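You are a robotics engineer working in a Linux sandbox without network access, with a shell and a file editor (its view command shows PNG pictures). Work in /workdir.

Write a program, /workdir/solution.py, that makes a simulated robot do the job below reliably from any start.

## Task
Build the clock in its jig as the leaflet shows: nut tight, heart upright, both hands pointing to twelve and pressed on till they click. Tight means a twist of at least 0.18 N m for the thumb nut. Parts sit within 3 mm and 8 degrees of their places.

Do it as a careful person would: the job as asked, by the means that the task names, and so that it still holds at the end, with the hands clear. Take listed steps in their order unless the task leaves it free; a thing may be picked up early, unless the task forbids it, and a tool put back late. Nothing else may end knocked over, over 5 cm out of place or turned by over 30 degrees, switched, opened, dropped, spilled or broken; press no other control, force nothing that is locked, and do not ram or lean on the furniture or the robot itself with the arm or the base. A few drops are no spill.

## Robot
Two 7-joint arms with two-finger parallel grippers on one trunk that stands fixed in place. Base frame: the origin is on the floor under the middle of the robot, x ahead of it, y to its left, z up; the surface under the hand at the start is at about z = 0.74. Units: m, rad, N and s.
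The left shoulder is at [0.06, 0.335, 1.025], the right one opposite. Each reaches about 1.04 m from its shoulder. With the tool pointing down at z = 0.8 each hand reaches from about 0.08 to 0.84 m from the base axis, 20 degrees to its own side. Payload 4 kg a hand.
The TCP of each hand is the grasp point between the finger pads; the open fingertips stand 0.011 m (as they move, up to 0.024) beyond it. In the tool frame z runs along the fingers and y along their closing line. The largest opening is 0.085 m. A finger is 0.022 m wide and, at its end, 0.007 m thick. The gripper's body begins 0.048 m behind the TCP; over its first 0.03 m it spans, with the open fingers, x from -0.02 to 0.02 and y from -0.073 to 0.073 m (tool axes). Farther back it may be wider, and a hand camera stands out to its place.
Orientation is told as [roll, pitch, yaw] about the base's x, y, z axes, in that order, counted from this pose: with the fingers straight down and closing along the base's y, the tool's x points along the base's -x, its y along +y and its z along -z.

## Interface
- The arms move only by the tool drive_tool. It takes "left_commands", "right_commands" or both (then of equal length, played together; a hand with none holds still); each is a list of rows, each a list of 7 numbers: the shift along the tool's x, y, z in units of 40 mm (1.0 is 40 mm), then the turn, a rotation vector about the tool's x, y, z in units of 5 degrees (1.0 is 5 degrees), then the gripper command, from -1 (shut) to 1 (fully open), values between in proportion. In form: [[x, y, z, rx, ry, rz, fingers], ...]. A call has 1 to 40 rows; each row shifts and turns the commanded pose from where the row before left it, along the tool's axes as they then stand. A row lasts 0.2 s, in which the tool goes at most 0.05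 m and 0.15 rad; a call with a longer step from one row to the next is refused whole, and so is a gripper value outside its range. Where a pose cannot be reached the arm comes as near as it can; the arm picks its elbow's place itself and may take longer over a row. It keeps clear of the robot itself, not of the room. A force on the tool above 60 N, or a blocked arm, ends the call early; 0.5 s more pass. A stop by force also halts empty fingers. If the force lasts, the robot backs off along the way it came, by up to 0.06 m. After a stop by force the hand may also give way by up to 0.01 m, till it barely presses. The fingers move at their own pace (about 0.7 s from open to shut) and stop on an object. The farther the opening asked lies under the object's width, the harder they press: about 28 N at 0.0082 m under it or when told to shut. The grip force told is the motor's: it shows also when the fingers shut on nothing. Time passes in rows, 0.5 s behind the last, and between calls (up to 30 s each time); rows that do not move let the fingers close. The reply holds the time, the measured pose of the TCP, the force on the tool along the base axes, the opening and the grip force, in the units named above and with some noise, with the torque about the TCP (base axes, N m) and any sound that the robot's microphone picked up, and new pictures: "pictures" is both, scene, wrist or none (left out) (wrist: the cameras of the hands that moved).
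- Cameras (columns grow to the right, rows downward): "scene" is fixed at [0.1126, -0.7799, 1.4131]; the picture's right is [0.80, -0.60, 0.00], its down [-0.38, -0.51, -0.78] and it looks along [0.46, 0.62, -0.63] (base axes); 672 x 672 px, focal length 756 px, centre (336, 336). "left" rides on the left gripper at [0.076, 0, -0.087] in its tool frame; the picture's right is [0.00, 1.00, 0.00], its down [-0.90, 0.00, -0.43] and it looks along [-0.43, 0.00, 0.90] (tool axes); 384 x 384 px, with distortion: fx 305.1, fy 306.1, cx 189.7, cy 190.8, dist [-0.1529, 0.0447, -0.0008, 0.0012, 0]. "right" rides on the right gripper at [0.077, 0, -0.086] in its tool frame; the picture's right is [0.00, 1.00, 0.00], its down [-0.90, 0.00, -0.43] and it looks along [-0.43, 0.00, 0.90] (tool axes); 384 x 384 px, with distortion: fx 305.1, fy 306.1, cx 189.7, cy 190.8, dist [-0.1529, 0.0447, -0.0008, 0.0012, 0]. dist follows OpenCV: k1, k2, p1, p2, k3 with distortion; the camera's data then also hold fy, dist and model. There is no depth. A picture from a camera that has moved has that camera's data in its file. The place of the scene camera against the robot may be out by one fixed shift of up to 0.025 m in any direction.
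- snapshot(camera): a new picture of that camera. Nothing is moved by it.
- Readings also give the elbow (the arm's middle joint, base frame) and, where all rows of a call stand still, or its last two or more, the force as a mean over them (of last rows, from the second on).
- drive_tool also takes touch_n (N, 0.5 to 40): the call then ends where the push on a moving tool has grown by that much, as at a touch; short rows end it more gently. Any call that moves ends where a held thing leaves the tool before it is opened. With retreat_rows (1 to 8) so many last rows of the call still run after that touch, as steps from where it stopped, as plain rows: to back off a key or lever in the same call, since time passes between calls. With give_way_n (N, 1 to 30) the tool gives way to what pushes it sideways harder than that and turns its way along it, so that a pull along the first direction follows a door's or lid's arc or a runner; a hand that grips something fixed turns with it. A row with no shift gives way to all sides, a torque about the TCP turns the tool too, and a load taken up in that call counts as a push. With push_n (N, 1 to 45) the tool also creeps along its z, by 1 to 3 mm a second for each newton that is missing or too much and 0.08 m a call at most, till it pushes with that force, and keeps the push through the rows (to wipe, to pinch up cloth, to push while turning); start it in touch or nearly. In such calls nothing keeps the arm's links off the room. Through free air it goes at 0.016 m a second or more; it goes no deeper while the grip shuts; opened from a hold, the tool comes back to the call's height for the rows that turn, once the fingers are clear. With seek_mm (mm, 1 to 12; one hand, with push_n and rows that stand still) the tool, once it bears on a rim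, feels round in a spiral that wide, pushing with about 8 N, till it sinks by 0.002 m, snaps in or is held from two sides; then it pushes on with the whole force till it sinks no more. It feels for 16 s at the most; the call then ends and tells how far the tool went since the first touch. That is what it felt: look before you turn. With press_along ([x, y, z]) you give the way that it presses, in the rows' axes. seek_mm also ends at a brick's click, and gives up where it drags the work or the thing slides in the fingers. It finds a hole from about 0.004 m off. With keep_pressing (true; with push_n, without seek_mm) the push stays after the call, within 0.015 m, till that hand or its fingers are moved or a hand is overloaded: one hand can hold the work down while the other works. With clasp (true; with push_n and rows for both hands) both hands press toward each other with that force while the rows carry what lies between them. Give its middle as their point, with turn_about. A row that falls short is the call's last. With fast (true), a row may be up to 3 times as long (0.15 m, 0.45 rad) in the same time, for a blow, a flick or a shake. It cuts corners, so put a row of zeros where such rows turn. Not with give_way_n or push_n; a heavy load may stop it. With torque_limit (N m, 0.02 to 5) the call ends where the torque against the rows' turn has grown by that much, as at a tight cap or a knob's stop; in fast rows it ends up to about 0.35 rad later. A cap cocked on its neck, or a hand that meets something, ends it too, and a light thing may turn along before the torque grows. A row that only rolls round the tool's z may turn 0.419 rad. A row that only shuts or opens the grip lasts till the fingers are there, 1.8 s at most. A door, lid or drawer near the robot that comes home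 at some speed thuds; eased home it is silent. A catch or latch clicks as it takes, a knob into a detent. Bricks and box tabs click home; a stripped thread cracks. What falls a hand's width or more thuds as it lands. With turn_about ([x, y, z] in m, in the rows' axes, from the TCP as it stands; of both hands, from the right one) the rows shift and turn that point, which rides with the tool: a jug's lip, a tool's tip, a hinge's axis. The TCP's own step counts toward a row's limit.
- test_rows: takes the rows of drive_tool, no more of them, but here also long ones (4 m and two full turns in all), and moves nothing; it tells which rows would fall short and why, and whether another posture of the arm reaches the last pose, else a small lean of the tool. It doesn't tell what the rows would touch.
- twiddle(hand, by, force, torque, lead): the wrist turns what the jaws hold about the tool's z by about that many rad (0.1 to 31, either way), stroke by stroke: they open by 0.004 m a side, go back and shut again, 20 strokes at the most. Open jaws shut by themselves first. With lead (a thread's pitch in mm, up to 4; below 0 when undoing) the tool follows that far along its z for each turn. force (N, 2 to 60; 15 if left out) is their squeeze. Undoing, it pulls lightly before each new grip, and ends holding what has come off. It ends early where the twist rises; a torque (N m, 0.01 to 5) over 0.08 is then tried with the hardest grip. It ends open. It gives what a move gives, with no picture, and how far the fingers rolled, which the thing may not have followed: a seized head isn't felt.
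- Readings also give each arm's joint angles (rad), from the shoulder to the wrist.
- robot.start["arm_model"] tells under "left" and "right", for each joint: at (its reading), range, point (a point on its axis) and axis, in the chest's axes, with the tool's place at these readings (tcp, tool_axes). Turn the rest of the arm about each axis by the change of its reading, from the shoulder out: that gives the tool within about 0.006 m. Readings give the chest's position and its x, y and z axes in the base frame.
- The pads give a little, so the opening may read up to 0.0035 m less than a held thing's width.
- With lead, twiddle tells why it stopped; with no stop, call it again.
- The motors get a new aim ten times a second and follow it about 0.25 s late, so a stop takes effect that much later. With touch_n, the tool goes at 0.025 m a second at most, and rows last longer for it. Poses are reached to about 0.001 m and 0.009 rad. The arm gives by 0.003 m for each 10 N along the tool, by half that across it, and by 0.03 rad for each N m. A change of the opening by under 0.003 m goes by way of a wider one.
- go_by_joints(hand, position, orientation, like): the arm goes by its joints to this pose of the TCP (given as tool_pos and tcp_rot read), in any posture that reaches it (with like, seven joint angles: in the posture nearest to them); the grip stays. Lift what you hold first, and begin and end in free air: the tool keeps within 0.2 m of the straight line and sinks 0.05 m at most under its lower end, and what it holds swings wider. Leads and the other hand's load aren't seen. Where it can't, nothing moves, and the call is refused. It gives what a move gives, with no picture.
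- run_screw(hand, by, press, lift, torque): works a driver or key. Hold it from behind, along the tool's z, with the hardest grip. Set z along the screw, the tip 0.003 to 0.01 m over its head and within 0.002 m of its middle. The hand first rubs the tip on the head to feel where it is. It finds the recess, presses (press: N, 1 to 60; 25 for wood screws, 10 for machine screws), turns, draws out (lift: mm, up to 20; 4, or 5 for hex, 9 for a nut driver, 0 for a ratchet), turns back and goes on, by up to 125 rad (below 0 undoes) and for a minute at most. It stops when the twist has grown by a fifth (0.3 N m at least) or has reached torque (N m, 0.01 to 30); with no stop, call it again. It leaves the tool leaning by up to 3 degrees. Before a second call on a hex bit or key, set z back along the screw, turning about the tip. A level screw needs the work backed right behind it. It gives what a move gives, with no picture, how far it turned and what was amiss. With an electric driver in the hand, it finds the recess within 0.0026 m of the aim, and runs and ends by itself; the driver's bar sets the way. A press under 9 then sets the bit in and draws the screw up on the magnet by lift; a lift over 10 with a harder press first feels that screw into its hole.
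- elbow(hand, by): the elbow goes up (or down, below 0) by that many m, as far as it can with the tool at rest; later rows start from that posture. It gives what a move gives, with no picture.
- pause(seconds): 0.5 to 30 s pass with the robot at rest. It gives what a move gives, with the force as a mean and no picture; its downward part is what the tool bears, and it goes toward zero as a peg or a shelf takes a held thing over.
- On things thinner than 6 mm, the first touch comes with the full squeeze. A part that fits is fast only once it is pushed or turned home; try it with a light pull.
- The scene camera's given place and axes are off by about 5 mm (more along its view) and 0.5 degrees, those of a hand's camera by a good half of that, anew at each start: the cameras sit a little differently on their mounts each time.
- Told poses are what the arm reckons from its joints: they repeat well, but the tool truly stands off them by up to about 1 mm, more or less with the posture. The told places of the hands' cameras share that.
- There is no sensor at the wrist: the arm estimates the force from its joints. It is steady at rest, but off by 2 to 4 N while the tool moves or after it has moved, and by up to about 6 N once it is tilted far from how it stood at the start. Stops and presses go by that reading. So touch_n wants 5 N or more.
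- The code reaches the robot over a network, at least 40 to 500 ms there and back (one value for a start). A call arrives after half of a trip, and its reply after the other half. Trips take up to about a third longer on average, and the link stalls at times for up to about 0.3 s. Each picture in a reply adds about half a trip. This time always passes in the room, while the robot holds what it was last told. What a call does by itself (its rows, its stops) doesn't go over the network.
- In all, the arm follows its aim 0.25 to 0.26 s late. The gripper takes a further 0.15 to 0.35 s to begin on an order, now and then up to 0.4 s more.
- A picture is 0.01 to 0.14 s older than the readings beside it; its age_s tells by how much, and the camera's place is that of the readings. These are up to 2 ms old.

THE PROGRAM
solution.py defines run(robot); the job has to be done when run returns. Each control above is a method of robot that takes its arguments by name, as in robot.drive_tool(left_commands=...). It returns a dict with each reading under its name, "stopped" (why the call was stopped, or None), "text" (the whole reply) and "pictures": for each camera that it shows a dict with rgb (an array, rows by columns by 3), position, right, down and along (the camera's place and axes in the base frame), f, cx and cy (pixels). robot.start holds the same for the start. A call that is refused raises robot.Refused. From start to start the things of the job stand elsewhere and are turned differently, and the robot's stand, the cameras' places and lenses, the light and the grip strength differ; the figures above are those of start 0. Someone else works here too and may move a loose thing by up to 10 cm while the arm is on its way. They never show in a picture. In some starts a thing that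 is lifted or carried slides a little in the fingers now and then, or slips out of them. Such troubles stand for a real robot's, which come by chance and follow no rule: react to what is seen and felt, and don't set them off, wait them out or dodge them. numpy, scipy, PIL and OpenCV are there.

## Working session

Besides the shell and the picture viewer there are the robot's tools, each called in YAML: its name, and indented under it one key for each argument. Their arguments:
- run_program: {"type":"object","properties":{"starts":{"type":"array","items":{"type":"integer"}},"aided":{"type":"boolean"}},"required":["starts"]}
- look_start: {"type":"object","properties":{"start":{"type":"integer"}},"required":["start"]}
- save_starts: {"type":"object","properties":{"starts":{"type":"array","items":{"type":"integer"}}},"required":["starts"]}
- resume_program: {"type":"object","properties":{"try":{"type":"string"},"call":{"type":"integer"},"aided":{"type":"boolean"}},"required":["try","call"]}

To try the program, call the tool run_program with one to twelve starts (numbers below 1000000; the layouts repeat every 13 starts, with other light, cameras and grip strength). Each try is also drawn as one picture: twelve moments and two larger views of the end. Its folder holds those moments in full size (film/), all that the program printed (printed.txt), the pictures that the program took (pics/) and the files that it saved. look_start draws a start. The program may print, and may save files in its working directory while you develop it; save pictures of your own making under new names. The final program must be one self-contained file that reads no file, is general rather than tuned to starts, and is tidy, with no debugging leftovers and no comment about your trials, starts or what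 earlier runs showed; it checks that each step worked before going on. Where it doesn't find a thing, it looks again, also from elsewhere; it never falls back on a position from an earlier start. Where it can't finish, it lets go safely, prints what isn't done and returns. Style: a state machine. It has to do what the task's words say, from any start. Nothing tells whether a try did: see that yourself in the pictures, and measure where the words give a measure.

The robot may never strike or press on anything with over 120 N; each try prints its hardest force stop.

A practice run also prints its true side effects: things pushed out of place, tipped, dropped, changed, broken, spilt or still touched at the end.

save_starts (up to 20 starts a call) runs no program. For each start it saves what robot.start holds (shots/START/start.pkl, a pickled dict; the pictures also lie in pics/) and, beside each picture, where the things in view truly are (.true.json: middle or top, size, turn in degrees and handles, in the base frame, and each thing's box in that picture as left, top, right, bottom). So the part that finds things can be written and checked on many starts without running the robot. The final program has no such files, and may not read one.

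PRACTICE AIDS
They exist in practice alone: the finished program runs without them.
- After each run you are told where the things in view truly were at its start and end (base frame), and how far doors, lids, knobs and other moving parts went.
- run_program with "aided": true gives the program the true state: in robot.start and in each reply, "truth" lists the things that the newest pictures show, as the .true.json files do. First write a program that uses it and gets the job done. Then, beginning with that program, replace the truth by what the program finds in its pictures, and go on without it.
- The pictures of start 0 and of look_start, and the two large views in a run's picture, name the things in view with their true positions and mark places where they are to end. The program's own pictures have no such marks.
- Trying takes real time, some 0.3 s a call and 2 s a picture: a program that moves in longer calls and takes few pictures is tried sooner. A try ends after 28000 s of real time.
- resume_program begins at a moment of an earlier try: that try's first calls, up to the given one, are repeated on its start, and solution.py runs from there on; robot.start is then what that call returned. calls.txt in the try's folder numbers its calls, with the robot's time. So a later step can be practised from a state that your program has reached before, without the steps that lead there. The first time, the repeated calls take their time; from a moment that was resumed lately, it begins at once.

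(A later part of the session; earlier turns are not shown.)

run_program:
  starts: [2,7,9,10,3,8,19,18]
  aided: true

```text
start 2: the program ran to its end; ended at 1062 s after 264 calls; force stops 0; side effects: none; picture: runs/016_start2/film.png
truly, at the start (base frame, m): clock movement middle [0.499, 0.103, 0.771], turned 154.0 degrees; clock dial middle [0.611, -0.375, 0.749], turned 23.0 degrees; round peg middle [0.527, 0.368, 0.752], turned -151.0 degrees; heart peg middle [0.568, 0.205, 0.751], turned -106.0 degrees; round peg middle [0.671, 0.473, 0.752], turned 172.0 degrees; round peg middle [0.701, 0.135, 0.752], turned 88.0 degrees; square peg middle [0.756, 0.101, 0.751], turned 109.0 degrees; round peg middle [0.843, 0.271, 0.752], turned 77.0 degrees; round peg middle [0.617, 0.125, 0.752], turned 49.0 degrees; square peg middle [0.802, 0.092, 0.751], turned 21.0 degrees; round peg middle [0.779, 0.443, 0.752], turned -114.0 degrees; square peg middle [0.925, 0.378, 0.751], turned -58.0 degrees; round peg middle [0.699, 0.079, 0.752], turned -170.0 degrees; round peg middle [0.516, 0.186, 0.752], turned -115.0 degrees; thumb nut middle [0.672, -0.196, 0.744], turned 168.0 degrees; hour hand middle [0.738, -0.187, 0.745], turned 70.0 degrees
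truly, at the end (base frame, m): clock movement middle [0.672, -0.03, 0.781], turned -90.0 degrees; clock dial middle [0.664, -0.031, 0.775], turned -91.0 degrees; round peg middle [0.527, 0.368, 0.752], turned -151.0 degrees; heart peg middle [0.744, -0.033, 0.778], turned -92.0 degrees; round peg middle [0.702, -0.101, 0.779], turned 126.0 degrees; round peg middle [0.701, 0.135, 0.752], turned 88.0 degrees; square peg middle [0.662, -0.111, 0.778], turned 179.0 degrees; round peg middle [0.593, -0.069, 0.779], turned 47.0 degrees; round peg middle [0.617, 0.125, 0.752], turned 49.0 degrees; square peg middle [0.584, -0.029, 0.778], turned 88.0 degrees; round peg middle [0.779, 0.443, 0.752], turned -114.0 degrees; square peg middle [0.666, 0.049, 0.778], turned 179.0 degrees; round peg middle [0.622, -0.099, 0.779], turned 158.0 degrees; round peg middle [0.516, 0.186, 0.752], turned -115.0 degrees; thumb nut middle [0.664, -0.03, 0.789], turned 155.0 degrees; hour hand middle [0.738, -0.187, 0.745], turned 70.0 degrees
GRASP square peg at 6: it slipped out of the fingers
Not done: fit the orange peg at 1, fit the brown peg at 11, fit the pink peg at 10, fit the purple peg at 8, fit the blue peg at 7, fit the hour hand,
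calls 264 cpu 48 built 10

start 7: the program ran to its end; ended at 1148 s after 321 calls; force stops 0; side effects: none; picture: runs/016_start7/film.png
truly, at the start (base frame, m): clock movement middle [0.555, -0.001, 0.771], turned -86.0 degrees; clock dial middle [0.415, -0.404, 0.749], turned 156.0 degrees; round peg middle [0.858, 0.125, 0.752], turned 68.0 degrees; heart peg middle [0.444, 0.072, 0.751], turned -63.0 degrees; round peg middle [0.736, -0.118, 0.752], turned -73.0 degrees; round peg middle [0.34, 0.019, 0.752], turned 147.0 degrees; square peg middle [0.649, -0.085, 0.749], turned -92.0 degrees; round peg middle [0.491, -0.175, 0.752], turned 40.0 degrees; round peg middle [0.736, 0.152, 0.752], turned -23.0 degrees; square peg middle [0.754, 0.199, 0.751], turned -153.0 degrees; round peg middle [0.581, 0.255, 0.752], turned -180.0 degrees; square peg middle [0.628, 0.022, 0.751], turned -13.0 degrees; round peg middle [0.748, -0.04, 0.752], turned 36.0 degrees; round peg middle [0.451, 0.23, 0.752], turned -44.0 degrees; thumb nut middle [0.614, -0.335, 0.744], turned 30.0 degrees; hour hand middle [0.503, -0.097, 0.745], turned 148.0 degrees
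truly, at the end (base frame, m): clock movement middle [0.622, -0.18, 0.781], turned -90.0 degrees; clock dial middle [0.615, -0.18, 0.775], turned -91.0 degrees; round peg middle [0.546, -0.139, 0.779], turned 66.0 degrees; heart peg middle [0.694, -0.181, 0.778], turned -90.0 degrees; round peg middle [0.653, -0.25, 0.779], turned -73.0 degrees; round peg middle [0.656, -0.111, 0.779], turned 121.0 degrees; square peg middle [0.616, -0.1, 0.778], turned -91.0 degrees; round peg middle [0.545, -0.219, 0.779], turned 40.0 degrees; round peg middle [0.683, -0.221, 0.779], turned -88.0 degrees; square peg middle [0.614, -0.26, 0.778], turned -91.0 degrees; round peg middle [0.684, -0.141, 0.779], turned 120.0 degrees; square peg middle [0.535, -0.179, 0.778], turned -90.0 degrees; round peg middle [0.574, -0.249, 0.779], turned 20.0 degrees; round peg middle [0.576, -0.11, 0.779], turned -87.0 degrees; thumb nut middle [0.614, -0.18, 0.789], turned -3.0 degrees; hour hand middle [0.633, -0.18, 0.8], turned -92.0 degrees
ALIGN dial: it slipped out of the fingers
ALIGN heart peg at 12: it cannot be seated as it lies in the fingers now
The clock is built.
calls 321 cpu 66 built 17

start 9: the program ran to its end; ended at 1151 s after 312 calls; force stops 0; side effects: none; picture: runs/016_start9/film.png
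truly, at the start (base frame, m): clock movement middle [0.631, 0.107, 0.771], turned 90.0 degrees; clock dial middle [0.581, -0.379, 0.749], turned -9.0 degrees; round peg middle [0.448, 0.214, 0.752], turned -175.0 degrees; heart peg middle [0.763, 0.16, 0.751], turned -104.0 degrees; round peg middle [0.452, 0.127, 0.752], turned 69.0 degrees; round peg middle [0.719, -0.095, 0.752], turned 167.0 degrees; square peg middle [0.405, 0.288, 0.751], turned -153.0 degrees; round peg middle [0.505, -0.085, 0.752], turned 71.0 degrees; round peg middle [0.74, 0.107, 0.752], turned 97.0 degrees; square peg middle [0.765, -0.02, 0.751], turned 5.0 degrees; round peg middle [0.498, 0.008, 0.752], turned 75.0 degrees; square peg middle [0.553, 0.414, 0.751], turned 137.0 degrees; round peg middle [0.596, 0.44, 0.752], turned 26.0 degrees; round peg middle [0.809, 0.201, 0.752], turned -56.0 degrees; thumb nut middle [0.511, 0.29, 0.744], turned -175.0 degrees; hour hand middle [0.747, 0.241, 0.745], turned -33.0 degrees
truly, at the end (base frame, m): clock movement middle [0.622, -0.08, 0.781], turned -90.0 degrees; clock dial middle [0.614, -0.081, 0.775], turned -91.0 degrees; round peg middle [0.545, -0.04, 0.779], turned 152.0 degrees; heart peg middle [0.694, -0.082, 0.778], turned -92.0 degrees; round peg middle [0.654, -0.15, 0.779], turned 38.0 degrees; round peg middle [0.655, -0.012, 0.779], turned 164.0 degrees; round peg middle [0.545, -0.12, 0.779], turned 56.0 degrees; round peg middle [0.683, -0.121, 0.779], turned 82.0 degrees; square peg middle [0.615, -0.001, 0.778], turned 0.0 degrees; round peg middle [0.684, -0.042, 0.779], turned 60.0 degrees; square peg middle [0.613, -0.161, 0.778], turned 89.0 degrees; round peg middle [0.574, -0.149, 0.779], turned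 -37.0 degrees; round peg middle [0.575, -0.011, 0.779], turned -73.0 degrees; thumb nut middle [0.614, -0.08, 0.789], turned 126.0 degrees; hour hand middle [0.634, -0.08, 0.8], turned -91.0 degrees
The clock is built.
calls 312 cpu 62 built 17

start 10: the program ran to its end; ended at 1355 s after 378 calls; force stops 0; side effects: none; picture: runs/016_start10/film.png
truly, at the start (base frame, m): clock movement middle [0.538, -0.049, 0.771], turned 71.0 degrees; clock dial middle [0.569, -0.53, 0.749], turned -95.0 degrees; round peg middle [0.772, 0.173, 0.752], turned 177.0 degrees; heart peg middle [0.439, 0.149, 0.751], turned 32.0 degrees; round peg middle [0.493, -0.126, 0.752], turned 98.0 degrees; round peg middle [0.662, -0.019, 0.752], turned 175.0 degrees; square peg middle [0.726, 0.111, 0.751], turned 48.0 degrees; round peg middle [0.727, -0.039, 0.752], turned -63.0 degrees; round peg middle [0.447, -0.05, 0.752], turned 5.0 degrees; square peg middle [0.666, 0.029, 0.749], turned -168.0 degrees; round peg middle [0.753, 0.249, 0.752], turned 44.0 degrees; square peg middle [0.811, 0.221, 0.751], turned -40.0 degrees; round peg middle [0.481, 0.102, 0.752], turned 117.0 degrees; round peg middle [0.732, 0.158, 0.752], turned 7.0 degrees; thumb nut middle [0.567, 0.281, 0.744], turned 5.0 degrees; hour hand middle [0.874, 0.105, 0.745], turned -57.0 degrees
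truly, at the end (base frame, m): clock dial middle [0.614, -0.179, 0.775], turned -89.0 degrees; round peg middle [0.545, -0.14, 0.779], turned 146.0 degrees; heart peg middle [0.694, -0.178, 0.778], turned -90.0 degrees; round peg middle [0.655, -0.248, 0.779], turned 69.0 degrees; round peg middle [0.654, -0.109, 0.779], turned 162.0 degrees; square peg middle [0.535, -0.18, 0.778], turned 91.0 degrees; round peg middle [0.546, -0.22, 0.779], turned -76.0 degrees; round peg middle [0.684, -0.218, 0.779], turned -11.0 degrees; square peg middle [0.614, -0.099, 0.778], turned 1.0 degrees; round peg middle [0.683, -0.138, 0.779], turned 13.0 degrees; square peg middle [0.615, -0.259, 0.778], turned -89.0 degrees; round peg middle [0.575, -0.248, 0.779], turned 93.0 degrees; round peg middle [0.574, -0.11, 0.779], turned -23.0 degrees; thumb nut middle [0.614, -0.179, 0.789], turned -50.0 degrees; hour hand middle [0.633, -0.179, 0.8], turned -88.0 degrees; minute hand middle [0.644, -0.178, 0.812], turned -88.0 degrees
SET_DOWN square peg at 9: it slipped out of the fingers
GRASP brown peg at 11: the right arm stopped on its way: None
GRASP minute hand: the fingers closed to 56 mm on it
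The clock is built.
calls 378 cpu 72 built 17

start 3: the program ran to its end; ended at 1163 s after 324 calls; force stops 0; side effects: none; picture: runs/016_start3/film.png
truly, at the start (base frame, m): clock movement middle [0.409, -0.159, 0.771], turned 119.0 degrees; clock dial middle [0.477, -0.54, 0.749], turned -154.0 degrees; round peg middle [0.43, 0.113, 0.752], turned 22.0 degrees; heart peg middle [0.732, 0.192, 0.751], turned -48.0 degrees; round peg middle [0.487, -0.377, 0.752], turned -180.0 degrees; round peg middle [0.577, -0.102, 0.752], turned 61.0 degrees; square peg middle [0.502, -0.249, 0.751], turned 135.0 degrees; round peg middle [0.687, -0.121, 0.752], turned -159.0 degrees; round peg middle [0.735, 0.12, 0.752], turned 13.0 degrees; square peg middle [0.643, -0.103, 0.751], turned 39.0 degrees; round peg middle [0.777, -0.044, 0.752], turned 36.0 degrees; square peg middle [0.788, 0.12, 0.751], turned 37.0 degrees; round peg middle [0.62, 0.24, 0.752], turned 127.0 degrees; round peg middle [0.75, -0.203, 0.752], turned -18.0 degrees; thumb nut middle [0.524, -0.131, 0.744], turned -84.0 degrees; hour hand middle [0.752, -0.321, 0.745], turned 133.0 degrees
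truly, at the end (base frame, m): clock dial middle [0.614, -0.28, 0.775], turned -90.0 degrees; round peg middle [0.545, -0.24, 0.779], turned -5.0 degrees; heart peg middle [0.694, -0.279, 0.778], turned -92.0 degrees; round peg middle [0.655, -0.349, 0.779], turned -180.0 degrees; square peg middle [0.615, -0.359, 0.778], turned 90.0 degrees; round peg middle [0.545, -0.32, 0.779], turned -172.0 degrees; round peg middle [0.684, -0.319, 0.779], turned -17.0 degrees; square peg middle [0.535, -0.28, 0.778], turned 0.0 degrees; round peg middle [0.575, -0.349, 0.779], turned 112.0 degrees; thumb nut middle [0.614, -0.28, 0.789], turned -148.0 degrees; hour hand middle [0.633, -0.28, 0.8], turned -91.0 degrees; minute hand middle [0.644, -0.28, 0.812], turned -90.0 degrees
GRASP square peg at 6: the fingers closed to 0 mm on it
SET_DOWN square peg at 6: the left arm stopped on its way: None
The clock is built.
calls 324 cpu 65 built 17

start 8: the program ran to its end; ended at 1029 s after 275 calls; force stops 0; side effects: none; picture: runs/016_start8/film.png
truly, at the start (base frame, m): clock movement middle [0.497, -0.082, 0.771], turned -175.0 degrees; clock dial middle [0.675, -0.525, 0.749], turned 79.0 degrees; round peg middle [0.408, -0.07, 0.752], turned 133.0 degrees; heart peg middle [0.409, 0.036, 0.751], turned 46.0 degrees; round peg middle [0.634, 0.233, 0.752], turned -33.0 degrees; round peg middle [0.64, -0.11, 0.752], turned 114.0 degrees; square peg middle [0.822, 0.004, 0.751], turned 64.0 degrees; round peg middle [0.536, -0.15, 0.752], turned -176.0 degrees; round peg middle [0.582, -0.089, 0.752], turned -95.0 degrees; square peg middle [0.642, -0.151, 0.751], turned -158.0 degrees; round peg middle [0.527, 0.224, 0.752], turned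 128.0 degrees; square peg middle [0.504, 0.126, 0.751], turned 47.0 degrees; round peg middle [0.716, -0.098, 0.752], turned 58.0 degrees; round peg middle [0.624, -0.086, 0.75], turned 147.0 degrees; thumb nut middle [0.698, -0.168, 0.744], turned 23.0 degrees; hour hand middle [0.773, -0.351, 0.745], turned -166.0 degrees
truly, at the end (base frame, m): clock movement middle [0.622, -0.28, 0.781], turned -90.0 degrees; clock dial middle [0.614, -0.281, 0.775], turned -91.0 degrees; round peg middle [0.546, -0.24, 0.779], turned 116.0 degrees; heart peg middle [0.694, -0.282, 0.778], turned -89.0 degrees; round peg middle [0.653, -0.35, 0.779], turned -78.0 degrees; round peg middle [0.655, -0.212, 0.779], turned 170.0 degrees; square peg middle [0.535, -0.28, 0.778], turned -1.0 degrees; round peg middle [0.545, -0.32, 0.779], turned 170.0 degrees; round peg middle [0.683, -0.322, 0.779], turned -128.0 degrees; square peg middle [0.614, -0.361, 0.778], turned -90.0 degrees; round peg middle [0.684, -0.241, 0.779], turned 95.0 degrees; square peg middle [0.616, -0.201, 0.778], turned -1.0 degrees; round peg middle [0.574, -0.35, 0.779], turned 42.0 degrees; round peg middle [0.575, -0.211, 0.779], turned -27.0 degrees; thumb nut middle [0.614, -0.28, 0.789], turned -25.0 degrees; hour hand middle [0.633, -0.28, 0.8], turned -90.0 degrees
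The clock is built.
calls 275 cpu 54 built 17

start 19: the program ran to its end; ended at 1108 s after 296 calls; force stops 0; side effects: none; picture: runs/016_start19/film.png
truly, at the start (base frame, m): clock movement middle [0.583, -0.095, 0.771], turned -95.0 degrees; clock dial middle [0.491, -0.523, 0.749], turned -61.0 degrees; round peg middle [0.777, 0.074, 0.752], turned 90.0 degrees; heart peg middle [0.746, -0.232, 0.751], turned -166.0 degrees; round peg middle [0.427, -0.236, 0.752], turned 174.0 degrees; round peg middle [0.712, -0.356, 0.752], turned 7.0 degrees; square peg middle [0.667, 0.218, 0.751], turned 150.0 degrees; round peg middle [0.775, -0.026, 0.752], turned 88.0 degrees; round peg middle [0.75, -0.083, 0.752], turned -142.0 degrees; square peg middle [0.754, -0.308, 0.751], turned -96.0 degrees; round peg middle [0.736, -0.188, 0.752], turned -100.0 degrees; square peg middle [0.62, -0.161, 0.751], turned -149.0 degrees; round peg middle [0.755, 0.017, 0.752], turned -22.0 degrees; round peg middle [0.706, -0.3, 0.752], turned -77.0 degrees; thumb nut middle [0.882, -0.014, 0.744], turned 158.0 degrees; hour hand middle [0.736, -0.134, 0.745], turned -61.0 degrees
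truly, at the end (base frame, m): clock movement middle [0.622, -0.28, 0.781], turned -90.0 degrees; clock dial middle [0.615, -0.28, 0.775], turned -91.0 degrees; round peg middle [0.546, -0.239, 0.779], turned 58.0 degrees; heart peg middle [0.694, -0.281, 0.778], turned -91.0 degrees; round peg middle [0.653, -0.35, 0.779], turned 162.0 degrees; round peg middle [0.656, -0.212, 0.779], turned 29.0 degrees; square peg middle [0.616, -0.201, 0.778], turned 179.0 degrees; round peg middle [0.545, -0.32, 0.779], turned 100.0 degrees; round peg middle [0.683, -0.321, 0.779], turned -148.0 degrees; square peg middle [0.535, -0.28, 0.778], turned -91.0 degrees; round peg middle [0.684, -0.241, 0.779], turned -100.0 degrees; square peg middle [0.613, -0.36, 0.778], turned -91.0 degrees; round peg middle [0.574, -0.349, 0.779], turned -23.0 degrees; round peg middle [0.576, -0.211, 0.779], turned -46.0 degrees; thumb nut middle [0.614, -0.28, 0.789], turned 124.0 degrees; hour hand middle [0.634, -0.28, 0.8], turned -91.0 degrees
GRASP dial: the fingers closed to 0 mm on it
GRASP thumb nut: it slipped out of the fingers
The clock is built.
calls 296 cpu 58 built 17

start 18: the program ran to its end; ended at 1091 s after 303 calls; force stops 0; side effects: none; picture: runs/016_start18/film.png
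truly, at the start (base frame, m): clock movement middle [0.585, 0.015, 0.771], turned -10.0 degrees; clock dial middle [0.595, -0.463, 0.749], turned 81.0 degrees; round peg middle [0.712, 0.081, 0.752], turned -157.0 degrees; heart peg middle [0.517, 0.228, 0.751], turned -162.0 degrees; round peg middle [0.739, 0.24, 0.752], turned 111.0 degrees; round peg middle [0.682, -0.216, 0.752], turned -87.0 degrees; square peg middle [0.756, -0.099, 0.751], turned 24.0 degrees; round peg middle [0.711, 0.029, 0.752], turned -123.0 degrees; round peg middle [0.66, 0.009, 0.752], turned 171.0 degrees; square peg middle [0.704, 0.328, 0.751], turned 134.0 degrees; round peg middle [0.649, 0.058, 0.752], turned 124.0 degrees; square peg middle [0.522, 0.02, 0.751], turned -32.0 degrees; round peg middle [0.752, 0.132, 0.752], turned -104.0 degrees; round peg middle [0.414, 0.08, 0.752], turned 136.0 degrees; thumb nut middle [0.744, -0.031, 0.744], turned 24.0 degrees; hour hand middle [0.403, 0.026, 0.745], turned 108.0 degrees
truly, at the end (base frame, m): clock movement middle [0.622, -0.13, 0.781], turned -90.0 degrees; clock dial middle [0.614, -0.13, 0.775], turned -90.0 degrees; round peg middle [0.545, -0.09, 0.779], turned 170.0 degrees; heart peg middle [0.694, -0.13, 0.778], turned -90.0 degrees; round peg middle [0.654, -0.199, 0.779], turned 79.0 degrees; round peg middle [0.654, -0.061, 0.779], turned -27.0 degrees; square peg middle [0.614, -0.05, 0.778], turned 0.0 degrees; round peg middle [0.545, -0.17, 0.779], turned -137.0 degrees; round peg middle [0.684, -0.17, 0.779], turned 156.0 degrees; square peg middle [0.534, -0.13, 0.778], turned 90.0 degrees; round peg middle [0.684, -0.09, 0.779], turned 109.0 degrees; square peg middle [0.614, -0.21, 0.778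], turned -90.0 degrees; round peg middle [0.574, -0.199, 0.779], turned -130.0 degrees; round peg middle [0.574, -0.061, 0.779], turned 122.0 degrees; thumb nut middle [0.614, -0.13, 0.789], turned -25.0 degrees; hour hand middle [0.633, -0.13, 0.8], turned -90.0 degrees
the movement is no longer where it was
ALIGN hour hand: it has slid too far in the fingers to be pressed on
The clock is built.
calls 303 cpu 64 built 17
```

```bash
cd /workdir && ls && ls runs | tail -30 && wc -l src/*.py && cat runs/016_start2/debug.txt | tail -120
```

```text
build.sh
dev
pics
runs
shots
solution.py
src
start0
v
012_start0
012_start11
012_start2
012_start4
012_start5
012_start7
013_start1
013_start11
013_start3
013_start4
013_start5
013_start8
014_start3
015_start0
015_start10
015_start11
015_start12
015_start2
015_start5
015_start6
015_start7
015_start9
016_start10
016_start18
016_start19
016_start2
016_start3
016_start7
016_start8
016_start9
  166 src/10_geometry.py
  140 src/20_kit.py
  154 src/30_vision.py
  227 src/35_fit.py
  172 src/40_bench.py
  277 src/50_arm.py
  187 src/60_plan.py
  512 src/80_build.py
 1835 total
   #123 hold d[-0.3 -0.1 -0.3] w[ 0.  -1.8 -0. ] lean 2 ag 1.00 0.3s truth-fit [ 0.4 -1.4 -0.9] tilt 0 yaw 0
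   #123 fit DIAL (664.3,-31.3,765.3 yaw-1.7 lean0.0) ag 0.97 d[-0.2  0.1 -0.3] w[0. 0. 0.]
#124 t593.7 seat square peg at 6 (855)
   #127 t606.0 drive_tool {'push_n': 8} [583.8 -36.3 801.7] F [-1.8, -1.3, 8.4] op 0.018 
   opening 18.0 tool-put [ 0.4 -0.6 -0.7]
#127 t606.0 check square peg at 6 (872)
   #129 fit DIAL (664.2,-31.3,765.1 yaw-1.3 lean0.0) ag 0.88 d[-0.2  0.  -0.2] w[0.  0.  0.4]
   #129 fit SQUARE (584.1,-29.3,765.9 yaw-1.6 lean0.0) ag 1.00 d[-0.1  0.2 -0.7] w[ 0.   0.  -0.3]
#129 t610.0 locate square peg at 9 (877)
   #132 search square peg at 9 (924.0,379.3,740.0 yaw32.3 lean0.0) iou 0.88 ag 0.92 paint True 0.5s
#132 t621.7 plan square peg at 9 (890)
   cost 1.48 left grasp[916.8,374.8,775.9,212,38] put[666.1,57.2,802.5,89,38] w17.7 op26.7 final True 0.1s
#132 t621.7 grasp square peg at 9 (890)
   #133 fit SQUARE (923.5,379.4,740.0 yaw32.3 lean0.0) ag 1.00 d[-0.5  0.  -0. ] w[ 0. -0.  0.]
   #135 fit SQUARE (923.1,380.1,740.2 yaw32.7 lean0.3) ag 0.92 d[-0.6  1.   0. ] w[0.  0.  0.4]
   opening 18.0 tool-put 
#136 t631.4 align square peg at 9 (902)
   #137 hold d[-1.6  1.8  2.4] w[0. 0. 0.] lean 0 ag 0.97 0.3s truth-fit [ 2.8 -0.  -2. ] tilt 0 yaw -0
   #137 fit DIAL (663.8,-30.0,764.3 yaw-0.4 lean0.0) ag 0.98 d[-0.4  1.3 -0.8] w[0.  0.  0.8]
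#138 t638.4 seat square peg at 9 (914)
   #140 t647.7 drive_tool {'push_n': 8} [665.5  59.6 801.6] F [-1.4, 0.4, 8.9] op 0.018 
   opening 18.0 tool-put [ 0.4  0.6 -2.2]
#140 t647.7 check square peg at 9 (928)
   #142 fit DIAL (663.6,-30.0,764.4 yaw-0.3 lean0.0) ag 0.93 d[-0.2 -0.   0.1] w[0.  0.  0.1]
   #142 fit SQUARE (664.5,50.4,765.6 yaw-0.5 lean0.0) ag 1.00 d[ 0.5  0.4 -0.3] w[ 0.   0.  -0.2]
#142 t651.5 locate heart peg at 12 (933)
   #145 search heart peg at 12 (570.3,205.0,740.0 yaw-16.5 lean0.0) iou 0.95 ag 0.97 paint True 2.0s
#145 t664.5 plan heart peg at 12 (949)
   cost 0.44 right grasp[567.5,200.9,776.0,-151,12] put[742.1,-35.2,801.9,-135,12] w20.0 op29.0 final True 0.1s
#145 t664.5 grasp heart peg at 12 (949)
   #146 fit HEART (570.1,204.7,740.0 yaw-16.7 lean0.0) ag 0.90 d[-0.1 -0.3  0. ] w[-0.  -0.  -0.2]
   #148 fit HEART (571.6,204.2,741.0 yaw-13.7 lean0.3) ag 0.95 d[ 1.3 -0.4  0. ] w[ 0.  -0.   3.1]
   opening 20.3 tool-put 
#149 t676.7 align heart peg at 12 (963)
   #150 hold d[-0.4  0.1  0.3] w[-0.  -0.1  0.2] lean 0 ag 0.96 1.1s truth-fit [-1.5 -2.   0.6] tilt 2 yaw 1
   #150 fit DIAL (664.9,-30.5,764.9 yaw-1.1 lean0.0) ag 0.89 d[ 1.3 -0.5  0.5] w[ 0.   0.  -0.8]
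#151 t683.4 seat heart peg at 12 (974)
   #152 t692.3 drive_tool {'touch_n': 6} [741.1 -36.7 811.6] F [0.7, -1.3, -0.3] op 0.0203 stopped in row 39 (right): TOUCH
   #153 t694.4 drive_tool {'touch_n': 6} [741.4 -36.6 811.6] F [0.1, -1.5, -0.6] op 0.0203 stopped in row 7 (right): TOUCH
   #154 t695.9 drive_tool {'push_n': 8} [741.6 -36.5 811.2] F [-1.6, -1.6, 8.1] op 0.0203 
   #155 t702.2 drive_tool {'push_n': 10, 'seek_mm': 4} [744.3 -37.4 803.6] F [0.1, 0.5, -0.2] op 0.0203 the right tool went since the first touch: [0.0025, -0.001, -0.0076] | stopped in row 4 (right): it sank and bears again, or is held from two sides
   #156 t703.7 drive_tool {'push_n': 8} [744.6 -37.2 803.5] F [-3.8, -1.5, 7.3] op 0.0203 
   opening 20.3 tool-put [ 2.6 -0.9  0.8]
#156 t703.7 check heart peg at 12 (1013)
   #158 fit DIAL (665.1,-30.8,765.0 yaw-1.7 lean0.0) ag 0.82 d[ 0.2 -0.2  0.1] w[ 0.   0.  -0.6]
   #158 fit HEART (746.2,-33.8,766.5 yaw-2.3 lean0.0) ag 0.98 d[ 1.1 -0.6 -0. ] w[ 0.   0.  -0.6]
#158 t707.5 locate teal peg at 5 (1020)
   #161 search teal peg at 5 (842.0,272.7,740.0 yaw-1.0 lean0.0) iou 0.94 ag 0.80 paint True 0.3s
#161 t719.6 plan teal peg at 5 (1034)
   cost 0.97 left grasp[839.6,272.7,776.6,180,22] put[592.6,-67.4,803.2,149,22] w19.8 op28.8 final True 0.2s
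#161 t719.6 grasp teal peg at 5 (1034)
   #162 fit teal (842.1,272.1,740.0 yaw-1.0 lean0.0) ag 0.71 d[ 0.1 -0.6 -0. ] w[0. 0. 0.]
   #164 fit teal (842.0,272.2,739.9 yaw-1.3 lean0.3) ag 0.84 d[-0.1  0.5  0. ] w[0. 0. 0.]
   opening 19.7 tool-put 
#165 t730.8 align teal peg at 5 (1047)
   #166 hold d[-0.2  0.8  0.6] w[-0.   0.7  0. ] lean 0 ag 0.89 0.4s truth-fit [ 0.8  0.6 -0.3] tilt 1 yaw -0
   #166 fit DIAL (663.1,-29.4,764.3 yaw-1.1 lean0.0) ag 0.96 d[-2.   1.3 -0.7] w[0.  0.  0.6]
#167 t737.9 seat teal peg at 5 (1059)
   #169 t748.8 drive_tool {'touch_n': 6} [591.2 -67.2 803.3] F [1.1, -0.4, 2.5] op 0.0197 stopped in row 4 (left): TOUCH
   #170 t750.2 drive_tool {'push_n': 8} [591.2 -67.3 803.2] F [0.8, -0.8, 7.6] op 0.0197 
   opening 19.7 tool-put [-0.3 -0.4 -0.1]
#170 t750.2 check teal peg at 5 (1080)
   #172 fit DIAL (662.8,-29.4,764.4 yaw-1.0 lean0.0) ag 0.89 d[-0.3  0.1  0.1] w[0.  0.  0.1]
   #172 fit teal (592.8,-68.2,765.5 yaw-1.0 lean0.0) ag 0.81 d[-0.  -0.  -0.4] w[0. 0. 0.]
#172 t754.2 locate green peg at 4 (1088)
   #175 search green peg at 4 (429.5,20.3,740.0 yaw-0.1 lean0.0) iou 0.98 ag 0.78 paint True 0.2s
#175 t765.7 plan green peg at 4 (1100)
   cost 0.00 right grasp[429.5,20.3,774.3,-135,0] put[621.6,-98.0,800.2,-151,0] w19.8 op28.8 final True 0.2s
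#175 t765.7 grasp green peg at 4 (1101)
   #176 fit green (429.4,20.1,740.0 yaw-0.1 lean0.0) ag 0.91 d[-0.1 -0.2 -0. ] w[0. 0. 0.]
   #178 fit green (429.8,19.6,740.0 yaw0.3 lean0.1) ag 0.95 d[ 0.4 -0.4  0. ] w[0. 0. 0.]
   opening 20.0 tool-put 
#179 t774.8 align green peg at 4 (1112)
   #180 hold d[ 0.4 -0.2  0.4] w[ 0.  0. -0.] lean 0 ag 0.96 0.4s truth-fit [-1.  -0.3 -0.3] tilt 2 yaw -0
   #180 fit DIAL (665.0,-31.1,765.6 yaw-1.6 lean0.0) ag 0.93 d[ 2.2 -1.7  1.2] w[ 0.   0.  -0.7]
#181 t780.1 seat green peg at 4 (1121)
   #184 t792.0 drive_tool {'push_n': 8} [624.  -98.7 800. ] F [-4.1, -2.6, 8.6] op 0.02 
   opening 20.0 tool-put [ 0.7  0.  -1. ]
#184 t792.0 check green peg at 4 (1142)
   #186 fit DIAL (665.4,-31.1,765.7 yaw-1.3 lean0.0) ag 0.88 d[0.4 0.  0.1] w[0.  0.  0.3]
   #186 fit green (623.6,-99.5,766.3 yaw-1.3 lean0.0) ag 0.82 d[-0.3 -0.1 -0.9] w[0. 0. 0.]
#186 t796.4 locate yellow peg at 2 (1150)
   #188 search yellow peg at 2 (618.3,124.2,740.0 yaw0.6 lean0.0) iou 0.94 ag 0.96 paint False 0.3s
   #191 search yellow peg at 2 (670.2,474.7,740.0 yaw0.6 lean0.0) iou 0.88 ag 0.61 paint True 0.3s
#191 t813.2 plan yellow peg at 2 (1173)
   cost 0.97 left grasp[667.9,474.1,776.6,195,22] put[701.8,-100.0,803.8,148,22] w19.8 op28.8 final True 0.6s
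#191 t813.2 grasp yellow peg at 2 (1174)
   #192 fit yellow (671.2,474.8,740.0 yaw0.6 lean0.0) ag 0.72 d[0.9 0.1 0. ] w[0. 0. 0.]
   #194 fit yellow (670.2,475.4,740.1 yaw0.4 lean0.4) ag 0.83 d[-0.9  0.4  0. ] w[0. 0. 0.]
   opening 20.0 tool-put 
#195 t823.4 align yellow peg at 2 (1186)
   #196 hold d[-0.5  0.6  0.8] w[-0.   0.6  0. ] lean 1 ag 0.89 0.4s truth-fit [ 0.7  1.  -0.9] tilt 1 yaw 0
   #196 fit DIAL (662.9,-30.4,765.4 yaw-0.8 lean0.0) ag 0.92 d[-2.5  0.7 -0.2] w[0.  0.  0.5]
#197 t831.9 seat yellow peg at 2 (1200)
   #198 t841.2 drive_tool {'touch_n': 6} [699.9 -98.9 805.2] F [2.2, -1.3, 0.5] op 0.02 stopped in row 40 (left): TOUCH
   #199 t842.6 drive_tool {'push_n': 8} [700.  -99.1 802.5] F [1.2, -1.1, 7.0] op 0.02 
   opening 20.0 tool-put [-0.3  0.1 -1.2]
#199 t842.6 check yellow peg at 2 (1218)
   #201 fit DIAL (662.5,-30.5,765.1 yaw-0.9 lean0.0) ag 0.81 d[-0.5 -0.1 -0.3] w[ 0.   0.  -0.1]
   #201 fit yellow (701.6,-100.2,766.9 yaw-0.9 lean0.0) ag 0.74 d[0.2 0.2 0.2] w[0. 0. 0.]
#201 t846.6 locate orange peg at 1 (1225)
   #204 search orange peg at 1 (618.4,123.9,740.0 yaw0.7 lean0.0) iou 0.94 ag 0.89 paint False 0.3s
   #206 search orange peg at 1 (702.2,134.2,740.0 yaw1.4 lean0.0) iou 0.63 ag 0.61 paint False 0.3s
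#207 t870.5 survey orange peg at 1 (1254)
#217 t902.0 locate orange peg at 1 (1291)
   #219 search orange peg at 1 (617.8,124.0,740.0 yaw-0.1 lean0.0) iou 0.93 ag 0.88 paint False 0.3s
   #221 search orange peg at 1 (701.8,134.6,740.0 yaw-1.2 lean0.0) iou 0.62 ag 0.81 paint False 0.3s
#221 t917.0 survey orange peg at 1 (1309)
#232 t950.0 locate orange peg at 1 (1348)
   #234 search orange peg at 1 (617.8,124.6,740.0 yaw0.2 lean0.0) iou 0.95 ag 0.92 paint False 0.3s
#234 t956.1 survey orange peg at 1 (1356)
#245 t992.6 locate orange peg at 1 (1400)
   #247 search orange peg at 1 (617.7,125.0,740.0 yaw-0.5 lean0.0) iou 0.94 ag 0.93 paint False 0.3s
   #249 search orange peg at 1 (702.0,134.8,740.0 yaw-3.6 lean0.0) iou 0.64 ag 0.77 paint False 0.3s
#249 t1008.2 survey orange peg at 1 (1418)
#259 t1041.5 locate orange peg at 1 (1458)
   #261 search orange peg at 1 (618.4,124.6,740.0 yaw-0.3 lean0.0) iou 0.96 ag 0.86 paint False 0.3s
   #263 search orange peg at 1 (701.3,135.7,740.0 yaw-1.6 lean0.0) iou 0.58 ag 0.76 paint False 0.3s
#263 t1056.6 finish orange peg at 1 (1476)
Not done: fit the orange peg at 1, fit the brown peg at 11, fit the pink peg at 10, fit the purple peg at 8, fit the blue peg at 7, fit the hour hand, fit the minute hand
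```

```bash
cd /workdir && cat src/20_kit.py src/30_vision.py
```

```text
# ---------------------------------------------------------------- the kit
# Each body has its origin under its middle, z up and x toward twelve o'clock. Sizes are in mm.

def stem(outline):
    return "wood", outline, [(0, 0.75), 1.2, 9]


def lobe(side):
    points = np.vstack([ring(5.95, 3.3, side * 5.7, 24), [-10.8, 0]])
    return "red", cv2.convexHull(np.float32(points))[:, 0], [8.5, 22]


def clock_hand(paint, height, width, length, thickness):
    blade = [(3, -2.5), (0.7 * length, -width), (length, 0), (0.7 * length, width), (3, 2.5)]
    return [(paint, ring(7.95), [0, height]), (paint, blade, [0.3, thickness])]


def hole(outline, height):
    return "hole", outline, [height + 0.06, height + 0.1]


def hour_place(hour):
    return 80 * heading(-hour * 30 * DEG)[:2]


def jig_shape():
    pieces = [("wood", square(149), [0, 10]), ("wood", box(-36.3, -28.6, -28.6, 28.6), [10, 20]),
              ("steel", ring(2.3, -46, 0, 12), [10, 35])]
    for side in (1, -1):
        pieces.append(("white", box(-11, 11, *sorted((side * 74, side * 95))), [0, 2.5]))
        pieces.append(("wood", box(28.6, 36.3, *sorted((side * 9.7, side * 28.6))), [10, 20]))
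        for end in (1, -1):
            pieces.append(("wood", box(*sorted((end * 14.3, end * 36.3)), *sorted((side * 28.6, side * 36.3))), [10, 20]))
            pieces.append(("wood", ring(8, end * 56, side * 56, 24), [10, 26]))
    return Shape(*pieces)


def dial_shape():
    holes = [hole(ring(3.9, *hour_place(h), 16) if h % 3 else square(7.95, *hour_place(h)), 10) for h in range(12)]
    return Shape(("wood", ring(100, corners=72), [0, 10]), ("yellow", ring(21), [9.5, 19.3]),
                 hole(ring(3.2, -46, 0, 16), 10), hole(ring(4.1, corners=16), 19.3), *holes)


JIG, DIAL = jig_shape(), dial_shape()
PLAIN_DIAL = Shape(("wood", ring(100, corners=72), [0, 10]), ("yellow", ring(21), [9.5, 19.3]))
BOARD = Shape(("wood", box(-70, 70, -90, 90), [0, 14]),
              *(hole(ring(3.9, x, y, 16), 14) for x in (-50, 0, 50) for y in (-69, -23, 23, 69)))
LEAFLET = Shape(("white", box(0, 297, -210, 210), [-3, 0]))
BEHIND_LEAFLET = Shape(("white", box(-5, 305, -213, 213), [-260, 2]))
LEAFLET_FROM_JIG = frame((0.194, 0, 0), spin(Y * -60 * DEG))
MOVEMENT = Shape(("black", square(56), [0, 16.3]), ("black", box(27, 44, -8.5, 8.5), [0, 4]),
                 ("brass", ring(4, corners=12), [16, 43]), ("white", ring(2.8, corners=12), [42, 57]),
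                 ("brass", ring(1.4, corners=8), [56, 62]))
NUT = Shape(("brass", ring(13, corners=12), [0, 9.3]), hole(ring(4.1, corners=16), 9.3))
SQUARE = Shape(("black", square(17.7), [8.6, 21.7]), stem(square(7.6)))
HEART = Shape(lobe(1), lobe(-1), stem(square(7.6)))
HOUR_HAND = Shape(*clock_hand("blue", 10.2, 7.9, 46, 3), hole(ring(2.3, corners=12), 10))
MINUTE_HAND = Shape(*clock_hand("red", 12, 6, 68, 2.2))


def round_peg(paint):
    return Shape((paint, ring(9.9), [8.5, 19.6, (22.5, 0.86), (23.4, 0.3)]), stem(ring(3.85, corners=16)))


def tipped(directions, leans):
    """The turns of a part that leans by each angle toward each of its own directions; both in degrees."""
    return [spin(heading((direction + 90) * DEG) * angle * DEG) for angle in leans
            for direction in directions[:1 if angle in (0, 180) else None]]


@dataclass
class Grip:
    """A way for the pads to hold a part."""

    angle: float            # direction (degrees) of the closing line in the part; None if any will do
    band: tuple             # the pads touch between these heights (mm)
    pieces: tuple = (0,)    # the pieces of its shape that they touch
    anchor: tuple = (0, 0)  # the middle of the touch (mm), seen from above
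    seats: bool = True      # whether it can be seated so


@dataclass(eq=False)
class Part:
    name: str
    kind: str
    shape: Shape
    period: float           # the turn about its axis after which it is the same; 0 if it is round
    rests: list             # the ways it can lie
    grips: list
    tilts: tuple            # least and most tilt (degrees) of the tool that seats it
    seat: float             # height (mm) of its place above the underside of the dial
    entry: float            # how far (mm) above its place it first meets the clock
    force: float            # the push (N) that takes it home
    basin: float = 45       # let go leaning by less than this (degrees), it comes to rest upright
    hour: int = 0

    @property
    def paint(self):
        return self.shape.paints[0]

    def span(self, grip, turn):
        """From where to where the part, so turned in the tool frame, reaches along the closing line."""
        across = np.vstack([self.shape.corners[piece] for piece in grip.pieces]) @ turn[1]
        return across.min(), across.max()

    def difference(self, one, other):
        """Angle between two poses, the part's symmetry left out."""
        tip = math.acos(np.clip(one[:3, 2] @ other[:3, 2], -1, 1))
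        if not self.period:
            return tip
        return max(tip, abs(wrap(azimuth(other[:3, :3].T @ one[:3, 0]), self.period)))


def peg(name, shape, period, sides, grips, hour):
    return Part(f"{name} peg at {hour}", "peg", shape, period, tipped(sides, (0, 24, 48, 90, 180)), grips,
                tilts=(-35, 40), seat=1.5, entry=8.5, force=8, basin=3, hour=hour)


def hand(name, shape, height, seat):
    grips = [Grip(angle, (0, height), seats=abs(angle - 90) < 20) for angle in (78, 90, 102, 66, 114, 52, 128, 36, 144)]
    grips.append(Grip(0, (0, 7), (0, 1), seats=False))
    return Part(name, "hand", shape, TURN, tipped([90, -90], [0, 90, 180]), grips,
                tilts=(-12, 12), seat=seat, entry=45.7 - seat, force=8, basin=35)


def leaflet_steps():
    """The parts in the order in which the leaflet adds them."""
    edges = [Grip(90 - angle, (0, 16.3), anchor=20 * side * heading(angle * DEG)[:2], seats=False)
             for angle in (0, 90) for side in (1, -1)]
    colours = (("teal", 5), ("green", 4), ("yellow", 2), ("orange", 1), ("brown", 11), ("pink", 10), ("purple", 8), ("blue", 7))
    return [Part("movement", "movement", MOVEMENT, TURN, tipped([90, 180, 270], [0, 90]) + tipped([0, 90, 180, 270], [122]),
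                 [Grip(90, (0, 16.3)), *edges], tilts=(-12, 32), seat=-16.3, entry=10, force=8),
            Part("dial", "dial", DIAL, TURN, [], [Grip(None, (10, 19.3), (1,))], tilts=(-12, 25), seat=0, entry=45.7, force=8),
            Part("thumb nut", "nut", NUT, TURN / 12, tipped([15], [0, 90]), [Grip(None, (0, 9.3))],
                 tilts=(-25, 32), seat=25.3, entry=20.4, force=4),
            *(peg("square", SQUARE, TURN / 4, [0], [Grip(angle, (8.5, 22)) for angle in (0, 90)], hour) for hour in (3, 6, 9)),
            peg("heart", HEART, TURN, range(0, 360, 45), [Grip(angle, (8.5, 22), (0, 1)) for angle in (0, 45, 90, 135)], 12),
            *(peg(paint, round_peg(paint), 0, [0], [Grip(None, (8.5, 21))], hour) for paint, hour in colours),
            hand("hour hand", HOUR_HAND, 10, 29.3), hand("minute hand", MINUTE_HAND, 12, 40)]

# ---------------------------------------------------------------- vision

# Paints as (log red/green, log blue/green, least and most log brightness), relative to the table.
PAINTS = {
    "table": (0.0, 0.0, -0.7, 0.5), "white": (-0.25, 0.04, -0.1, 1.0), "black": (-0.21, 0.0, -3.0, -0.35),
    "wood": (-0.04, -0.36, -0.3, 0.6), "brown": (0.1, -0.21, -1.3, -0.2), "red": (0.72, 0.03, -0.9, 0.5),
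    "orange": (0.27, -0.72, -0.4, 0.6), "brass": (-0.05, -0.9, -1.0, 0.5), "yellow": (-0.21, -0.95, -0.1, 0.7),
    "green": (-1.03, -0.5, -0.7, 0.5), "teal": (-1.2, 0.02, -0.7, 0.6), "blue": (-0.66, 0.5, -0.6, 0.6),
    "purple": (0.13, 0.66, -0.6, 0.6), "pink": (0.15, 0.18, -0.2, 0.7),
}
LABEL = {paint: number for number, paint in enumerate([*PAINTS, "glare"])}     # glare may hide any paint
WARM = ("orange", "brass", "yellow")


def family(paint):
    """The labels that a paint may get."""
    return *(WARM if paint in WARM else [paint]), "glare"


def paint_cost(tones, paint):
    """How unlike a paint each tone is."""
    red, blue, least, most = PAINTS[paint]
    light = tones[..., 2]
    depth = math.hypot(red, blue)
    c, s = (red / depth, blue / depth) if depth else (1.0, 0.0)
    along, across = 0.045 + 0.22 * depth, 0.045 + 0.07 * depth
    u, v = tones[..., 0] - red, tones[..., 1] - blue
    if paint == "black":    # its dark sides mirror the table
        u = u - np.clip(u, 0, np.clip(-0.6 - light, 0, 0.3))
    return (((c * u + s * v) / along) ** 2 + ((c * v - s * u) / across) ** 2
            + ((light - np.clip(light, least, most)) / 0.1) ** 2 + 2 * math.log(along * across / 0.045 ** 2))


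@cache
def gripper_shape(opening):
    """The fingers and the palm as the hand's camera sees them, in the tool frame."""
    half, tip = opening / 2 / MM, finger_tip(opening) / MM
    pieces = [("hand", box(-22, 22, -45, 45), [-90, -47])]
    for side in (1, -1):
        pieces.append(("hand", box(-11.3, 11.3, *sorted((side * (half + 0.2), side * (half + 8.5)))), [tip - 39, tip + 0.5]))
        pieces.append(("hand", box(-9, 9, *sorted((side * (half + 5), side * (half + 16)))), [tip - 40, tip - 12]))
        pieces.append(("hand", box(-16, 16, *sorted((side * (half - 1), side * (half + 32)))), [tip - 70, tip - 33]))
        pieces.append(("hand", box(-21, 21, *sorted((side * (half + 12), side * 78))), [tip - 90, tip - 42]))
    return Shape(*pieces)


def finger_tip(opening):
    """How far the fingertips stand beyond the TCP."""
    return float(np.interp(opening, [0.0, 0.021, 0.032, 0.043, 0.054, 0.064, 0.075, 0.085],
                           [0.0240, 0.0242, 0.0236, 0.0225, 0.0207, 0.0184, 0.0153, 0.0117]))


class View:
    """A picture of a hand's camera, with the tool's pose and the correction of the camera's mount."""

    def __init__(self, picture, tool, opening, mount):
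        self.rgb = np.asarray(picture["rgb"], np.float32)
        self.size = np.array(self.rgb.shape[1::-1])
        u, _, vt = np.linalg.svd(np.array([picture["right"], picture["down"], picture["along"]], float).T)
        self.told = frame(picture["position"], u @ vt)
        self.focal = np.array([picture["f"], picture.get("fy", picture["f"])], float)
        self.centre = np.array([picture["cx"], picture["cy"]], float)
        self.distortion = np.array(picture.get("dist", np.zeros(5)), float)
        self.tool, self.gripper = tool, gripper_shape(round(opening, 4))
        self.remount(mount)

    def remount(self, mount):
        self.pose = self.told @ frame(mount[:3], spin(mount[3:]))
        self.eye, self.masks = self.pose[:3, 3], {}
        for outdated in ("free", "labels"):
            vars(self).pop(outdated, None)

    def project(self, points):
        local = (points - self.eye) @ self.pose[:3, :3]
        flat = np.clip(local[..., :2] / np.maximum(local[..., 2:], 1e-3), -2, 2)
        x, y = flat[..., 0], flat[..., 1]
        k1, k2, p1, p2, k3 = self.distortion
        r = x * x + y * y
        gain = 1 + r * (k1 + r * (k2 + r * k3))
        return np.stack([x * gain + 2 * p1 * x * y + p2 * (r + 2 * x * x),
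                         y * gain + p1 * (r + 2 * y * y) + 2 * p2 * x * y], -1) * self.focal + self.centre

    def rays(self, pixels):
        pixels = np.asarray(pixels, float)
        matrix = np.array([[self.focal[0], 0, self.centre[0]], [0, self.focal[1], self.centre[1]], [0, 0, 1]])
        flat = cv2.undistortPoints(pixels.reshape(-1, 1, 2), matrix, self.distortion).reshape(pixels.shape)
        return unit(np.concatenate([flat, np.ones_like(flat[..., :1])], -1) @ self.pose[:3, :3].T)

    def at_height(self, pixels, z):
        rays = self.rays(pixels)
        return self.eye + rays * (z - self.eye[2]) / np.minimum(rays[..., 2:], -0.05)

    def shows(self, points, others=(), border=3):
        """Whether points lie in the picture and behind neither the gripper nor the other bodies."""
        pixels = self.project(points)
        seen = ((pixels >= border) & (pixels <= self.size - 1 - border)).all(1)
        for shape, pose in ((self.gripper, self.tool), *others):
            back = inverse(pose)
            seen &= ~shape.hides(apply(back, self.eye), apply(back, points), 0.2 * MM)
        return seen

    def silhouette(self, shape, pose, paints=None):
        mask = np.zeros(self.rgb.shape[:2], np.uint8)
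        for paint, corners in zip(shape.paints, shape.corners):
            if paints is None or paint in paints:
                outline = np.int32(np.round(self.project(apply(pose, corners)) * 16))
                cv2.fillConvexPoly(mask, cv2.convexHull(outline), 1, cv2.LINE_8, 4)
        return mask > 0

    @cached_property
    def free(self):
        """The pixels that the gripper leaves free."""
        return cv2.dilate(np.uint8(self.silhouette(self.gripper, self.tool)), np.ones((5, 5))) == 0

    @cached_property
    def tones(self):
        """Log chroma and log brightness of each pixel, relative to the table around it."""
        level = np.log(cv2.GaussianBlur(self.rgb, (0, 0), 0.7) + 3)
        chroma = level[..., ::2] - level[..., 1:2]
        table = (np.abs(chroma - [0.26, -0.02]) < [0.16, 0.14]).all(2) & (level[..., 1] > math.log(70)) & self.free
        if table.sum() < 200:
            table = self.free
        table &= np.linalg.norm(chroma - np.median(chroma[table], 0), axis=2) < 0.07
        small = cv2.resize(np.dstack([level * table[..., None], table]).astype(np.float32), (48, 48),
                           interpolation=cv2.INTER_AREA)
        small = cv2.GaussianBlur(small, (0, 0), 5) + 0.02 * small.mean((0, 1))
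        level = level - cv2.resize(small[..., :3] / (small[..., 3:] + 1e-9), tuple(map(int, self.size)))
        return np.dstack([level[..., 0] - level[..., 1], level[..., 2] - level[..., 1], level.max(2)])

    @cached_property
    def labels(self):
        labels = np.where(self.free, np.argmin([paint_cost(self.tones, paint) for paint in PAINTS], 0), -1).astype(np.int8)
        pale = np.uint8(np.isin(labels, [LABEL["wood"], LABEL["white"]]) & (self.tones[..., 2] > -0.05))
        _, patches, stats, middles = cv2.connectedComponentsWithStats(cv2.morphologyEx(pale, cv2.MORPH_OPEN, np.ones((3, 3))))
        scale = np.linalg.norm(self.at_height(np.nan_to_num(middles), TABLE_HEIGHT) - self.eye, axis=1) / self.focal[0] / MM
        small = (stats[:, 2:4].max(1) * scale < 34) & (stats[:, cv2.CC_STAT_AREA] * scale ** 2 > 90)
        return np.where(small[patches], LABEL["glare"], labels).astype(np.int8)

    def painted(self, *paints):
        return np.isin(self.labels, [LABEL[paint] for paint in paints])

    def largest(self, *paints):
        """The middle pixel of the largest patch of these paints, if there is any."""
        count, _, stats, middles = cv2.connectedComponentsWithStats(np.uint8(self.painted(*paints)))
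        return middles[1 + stats[1:, cv2.CC_STAT_AREA].argmax()] if count > 1 else None

    def mask(self, paint):
        """1 where a paint may be seen; with None, where anything is."""
        if paint not in self.masks:
            seen = self.free if paint is None else self.painted(*family(paint))
            self.masks[paint] = np.float32(seen)
        return self.masks[paint]
```

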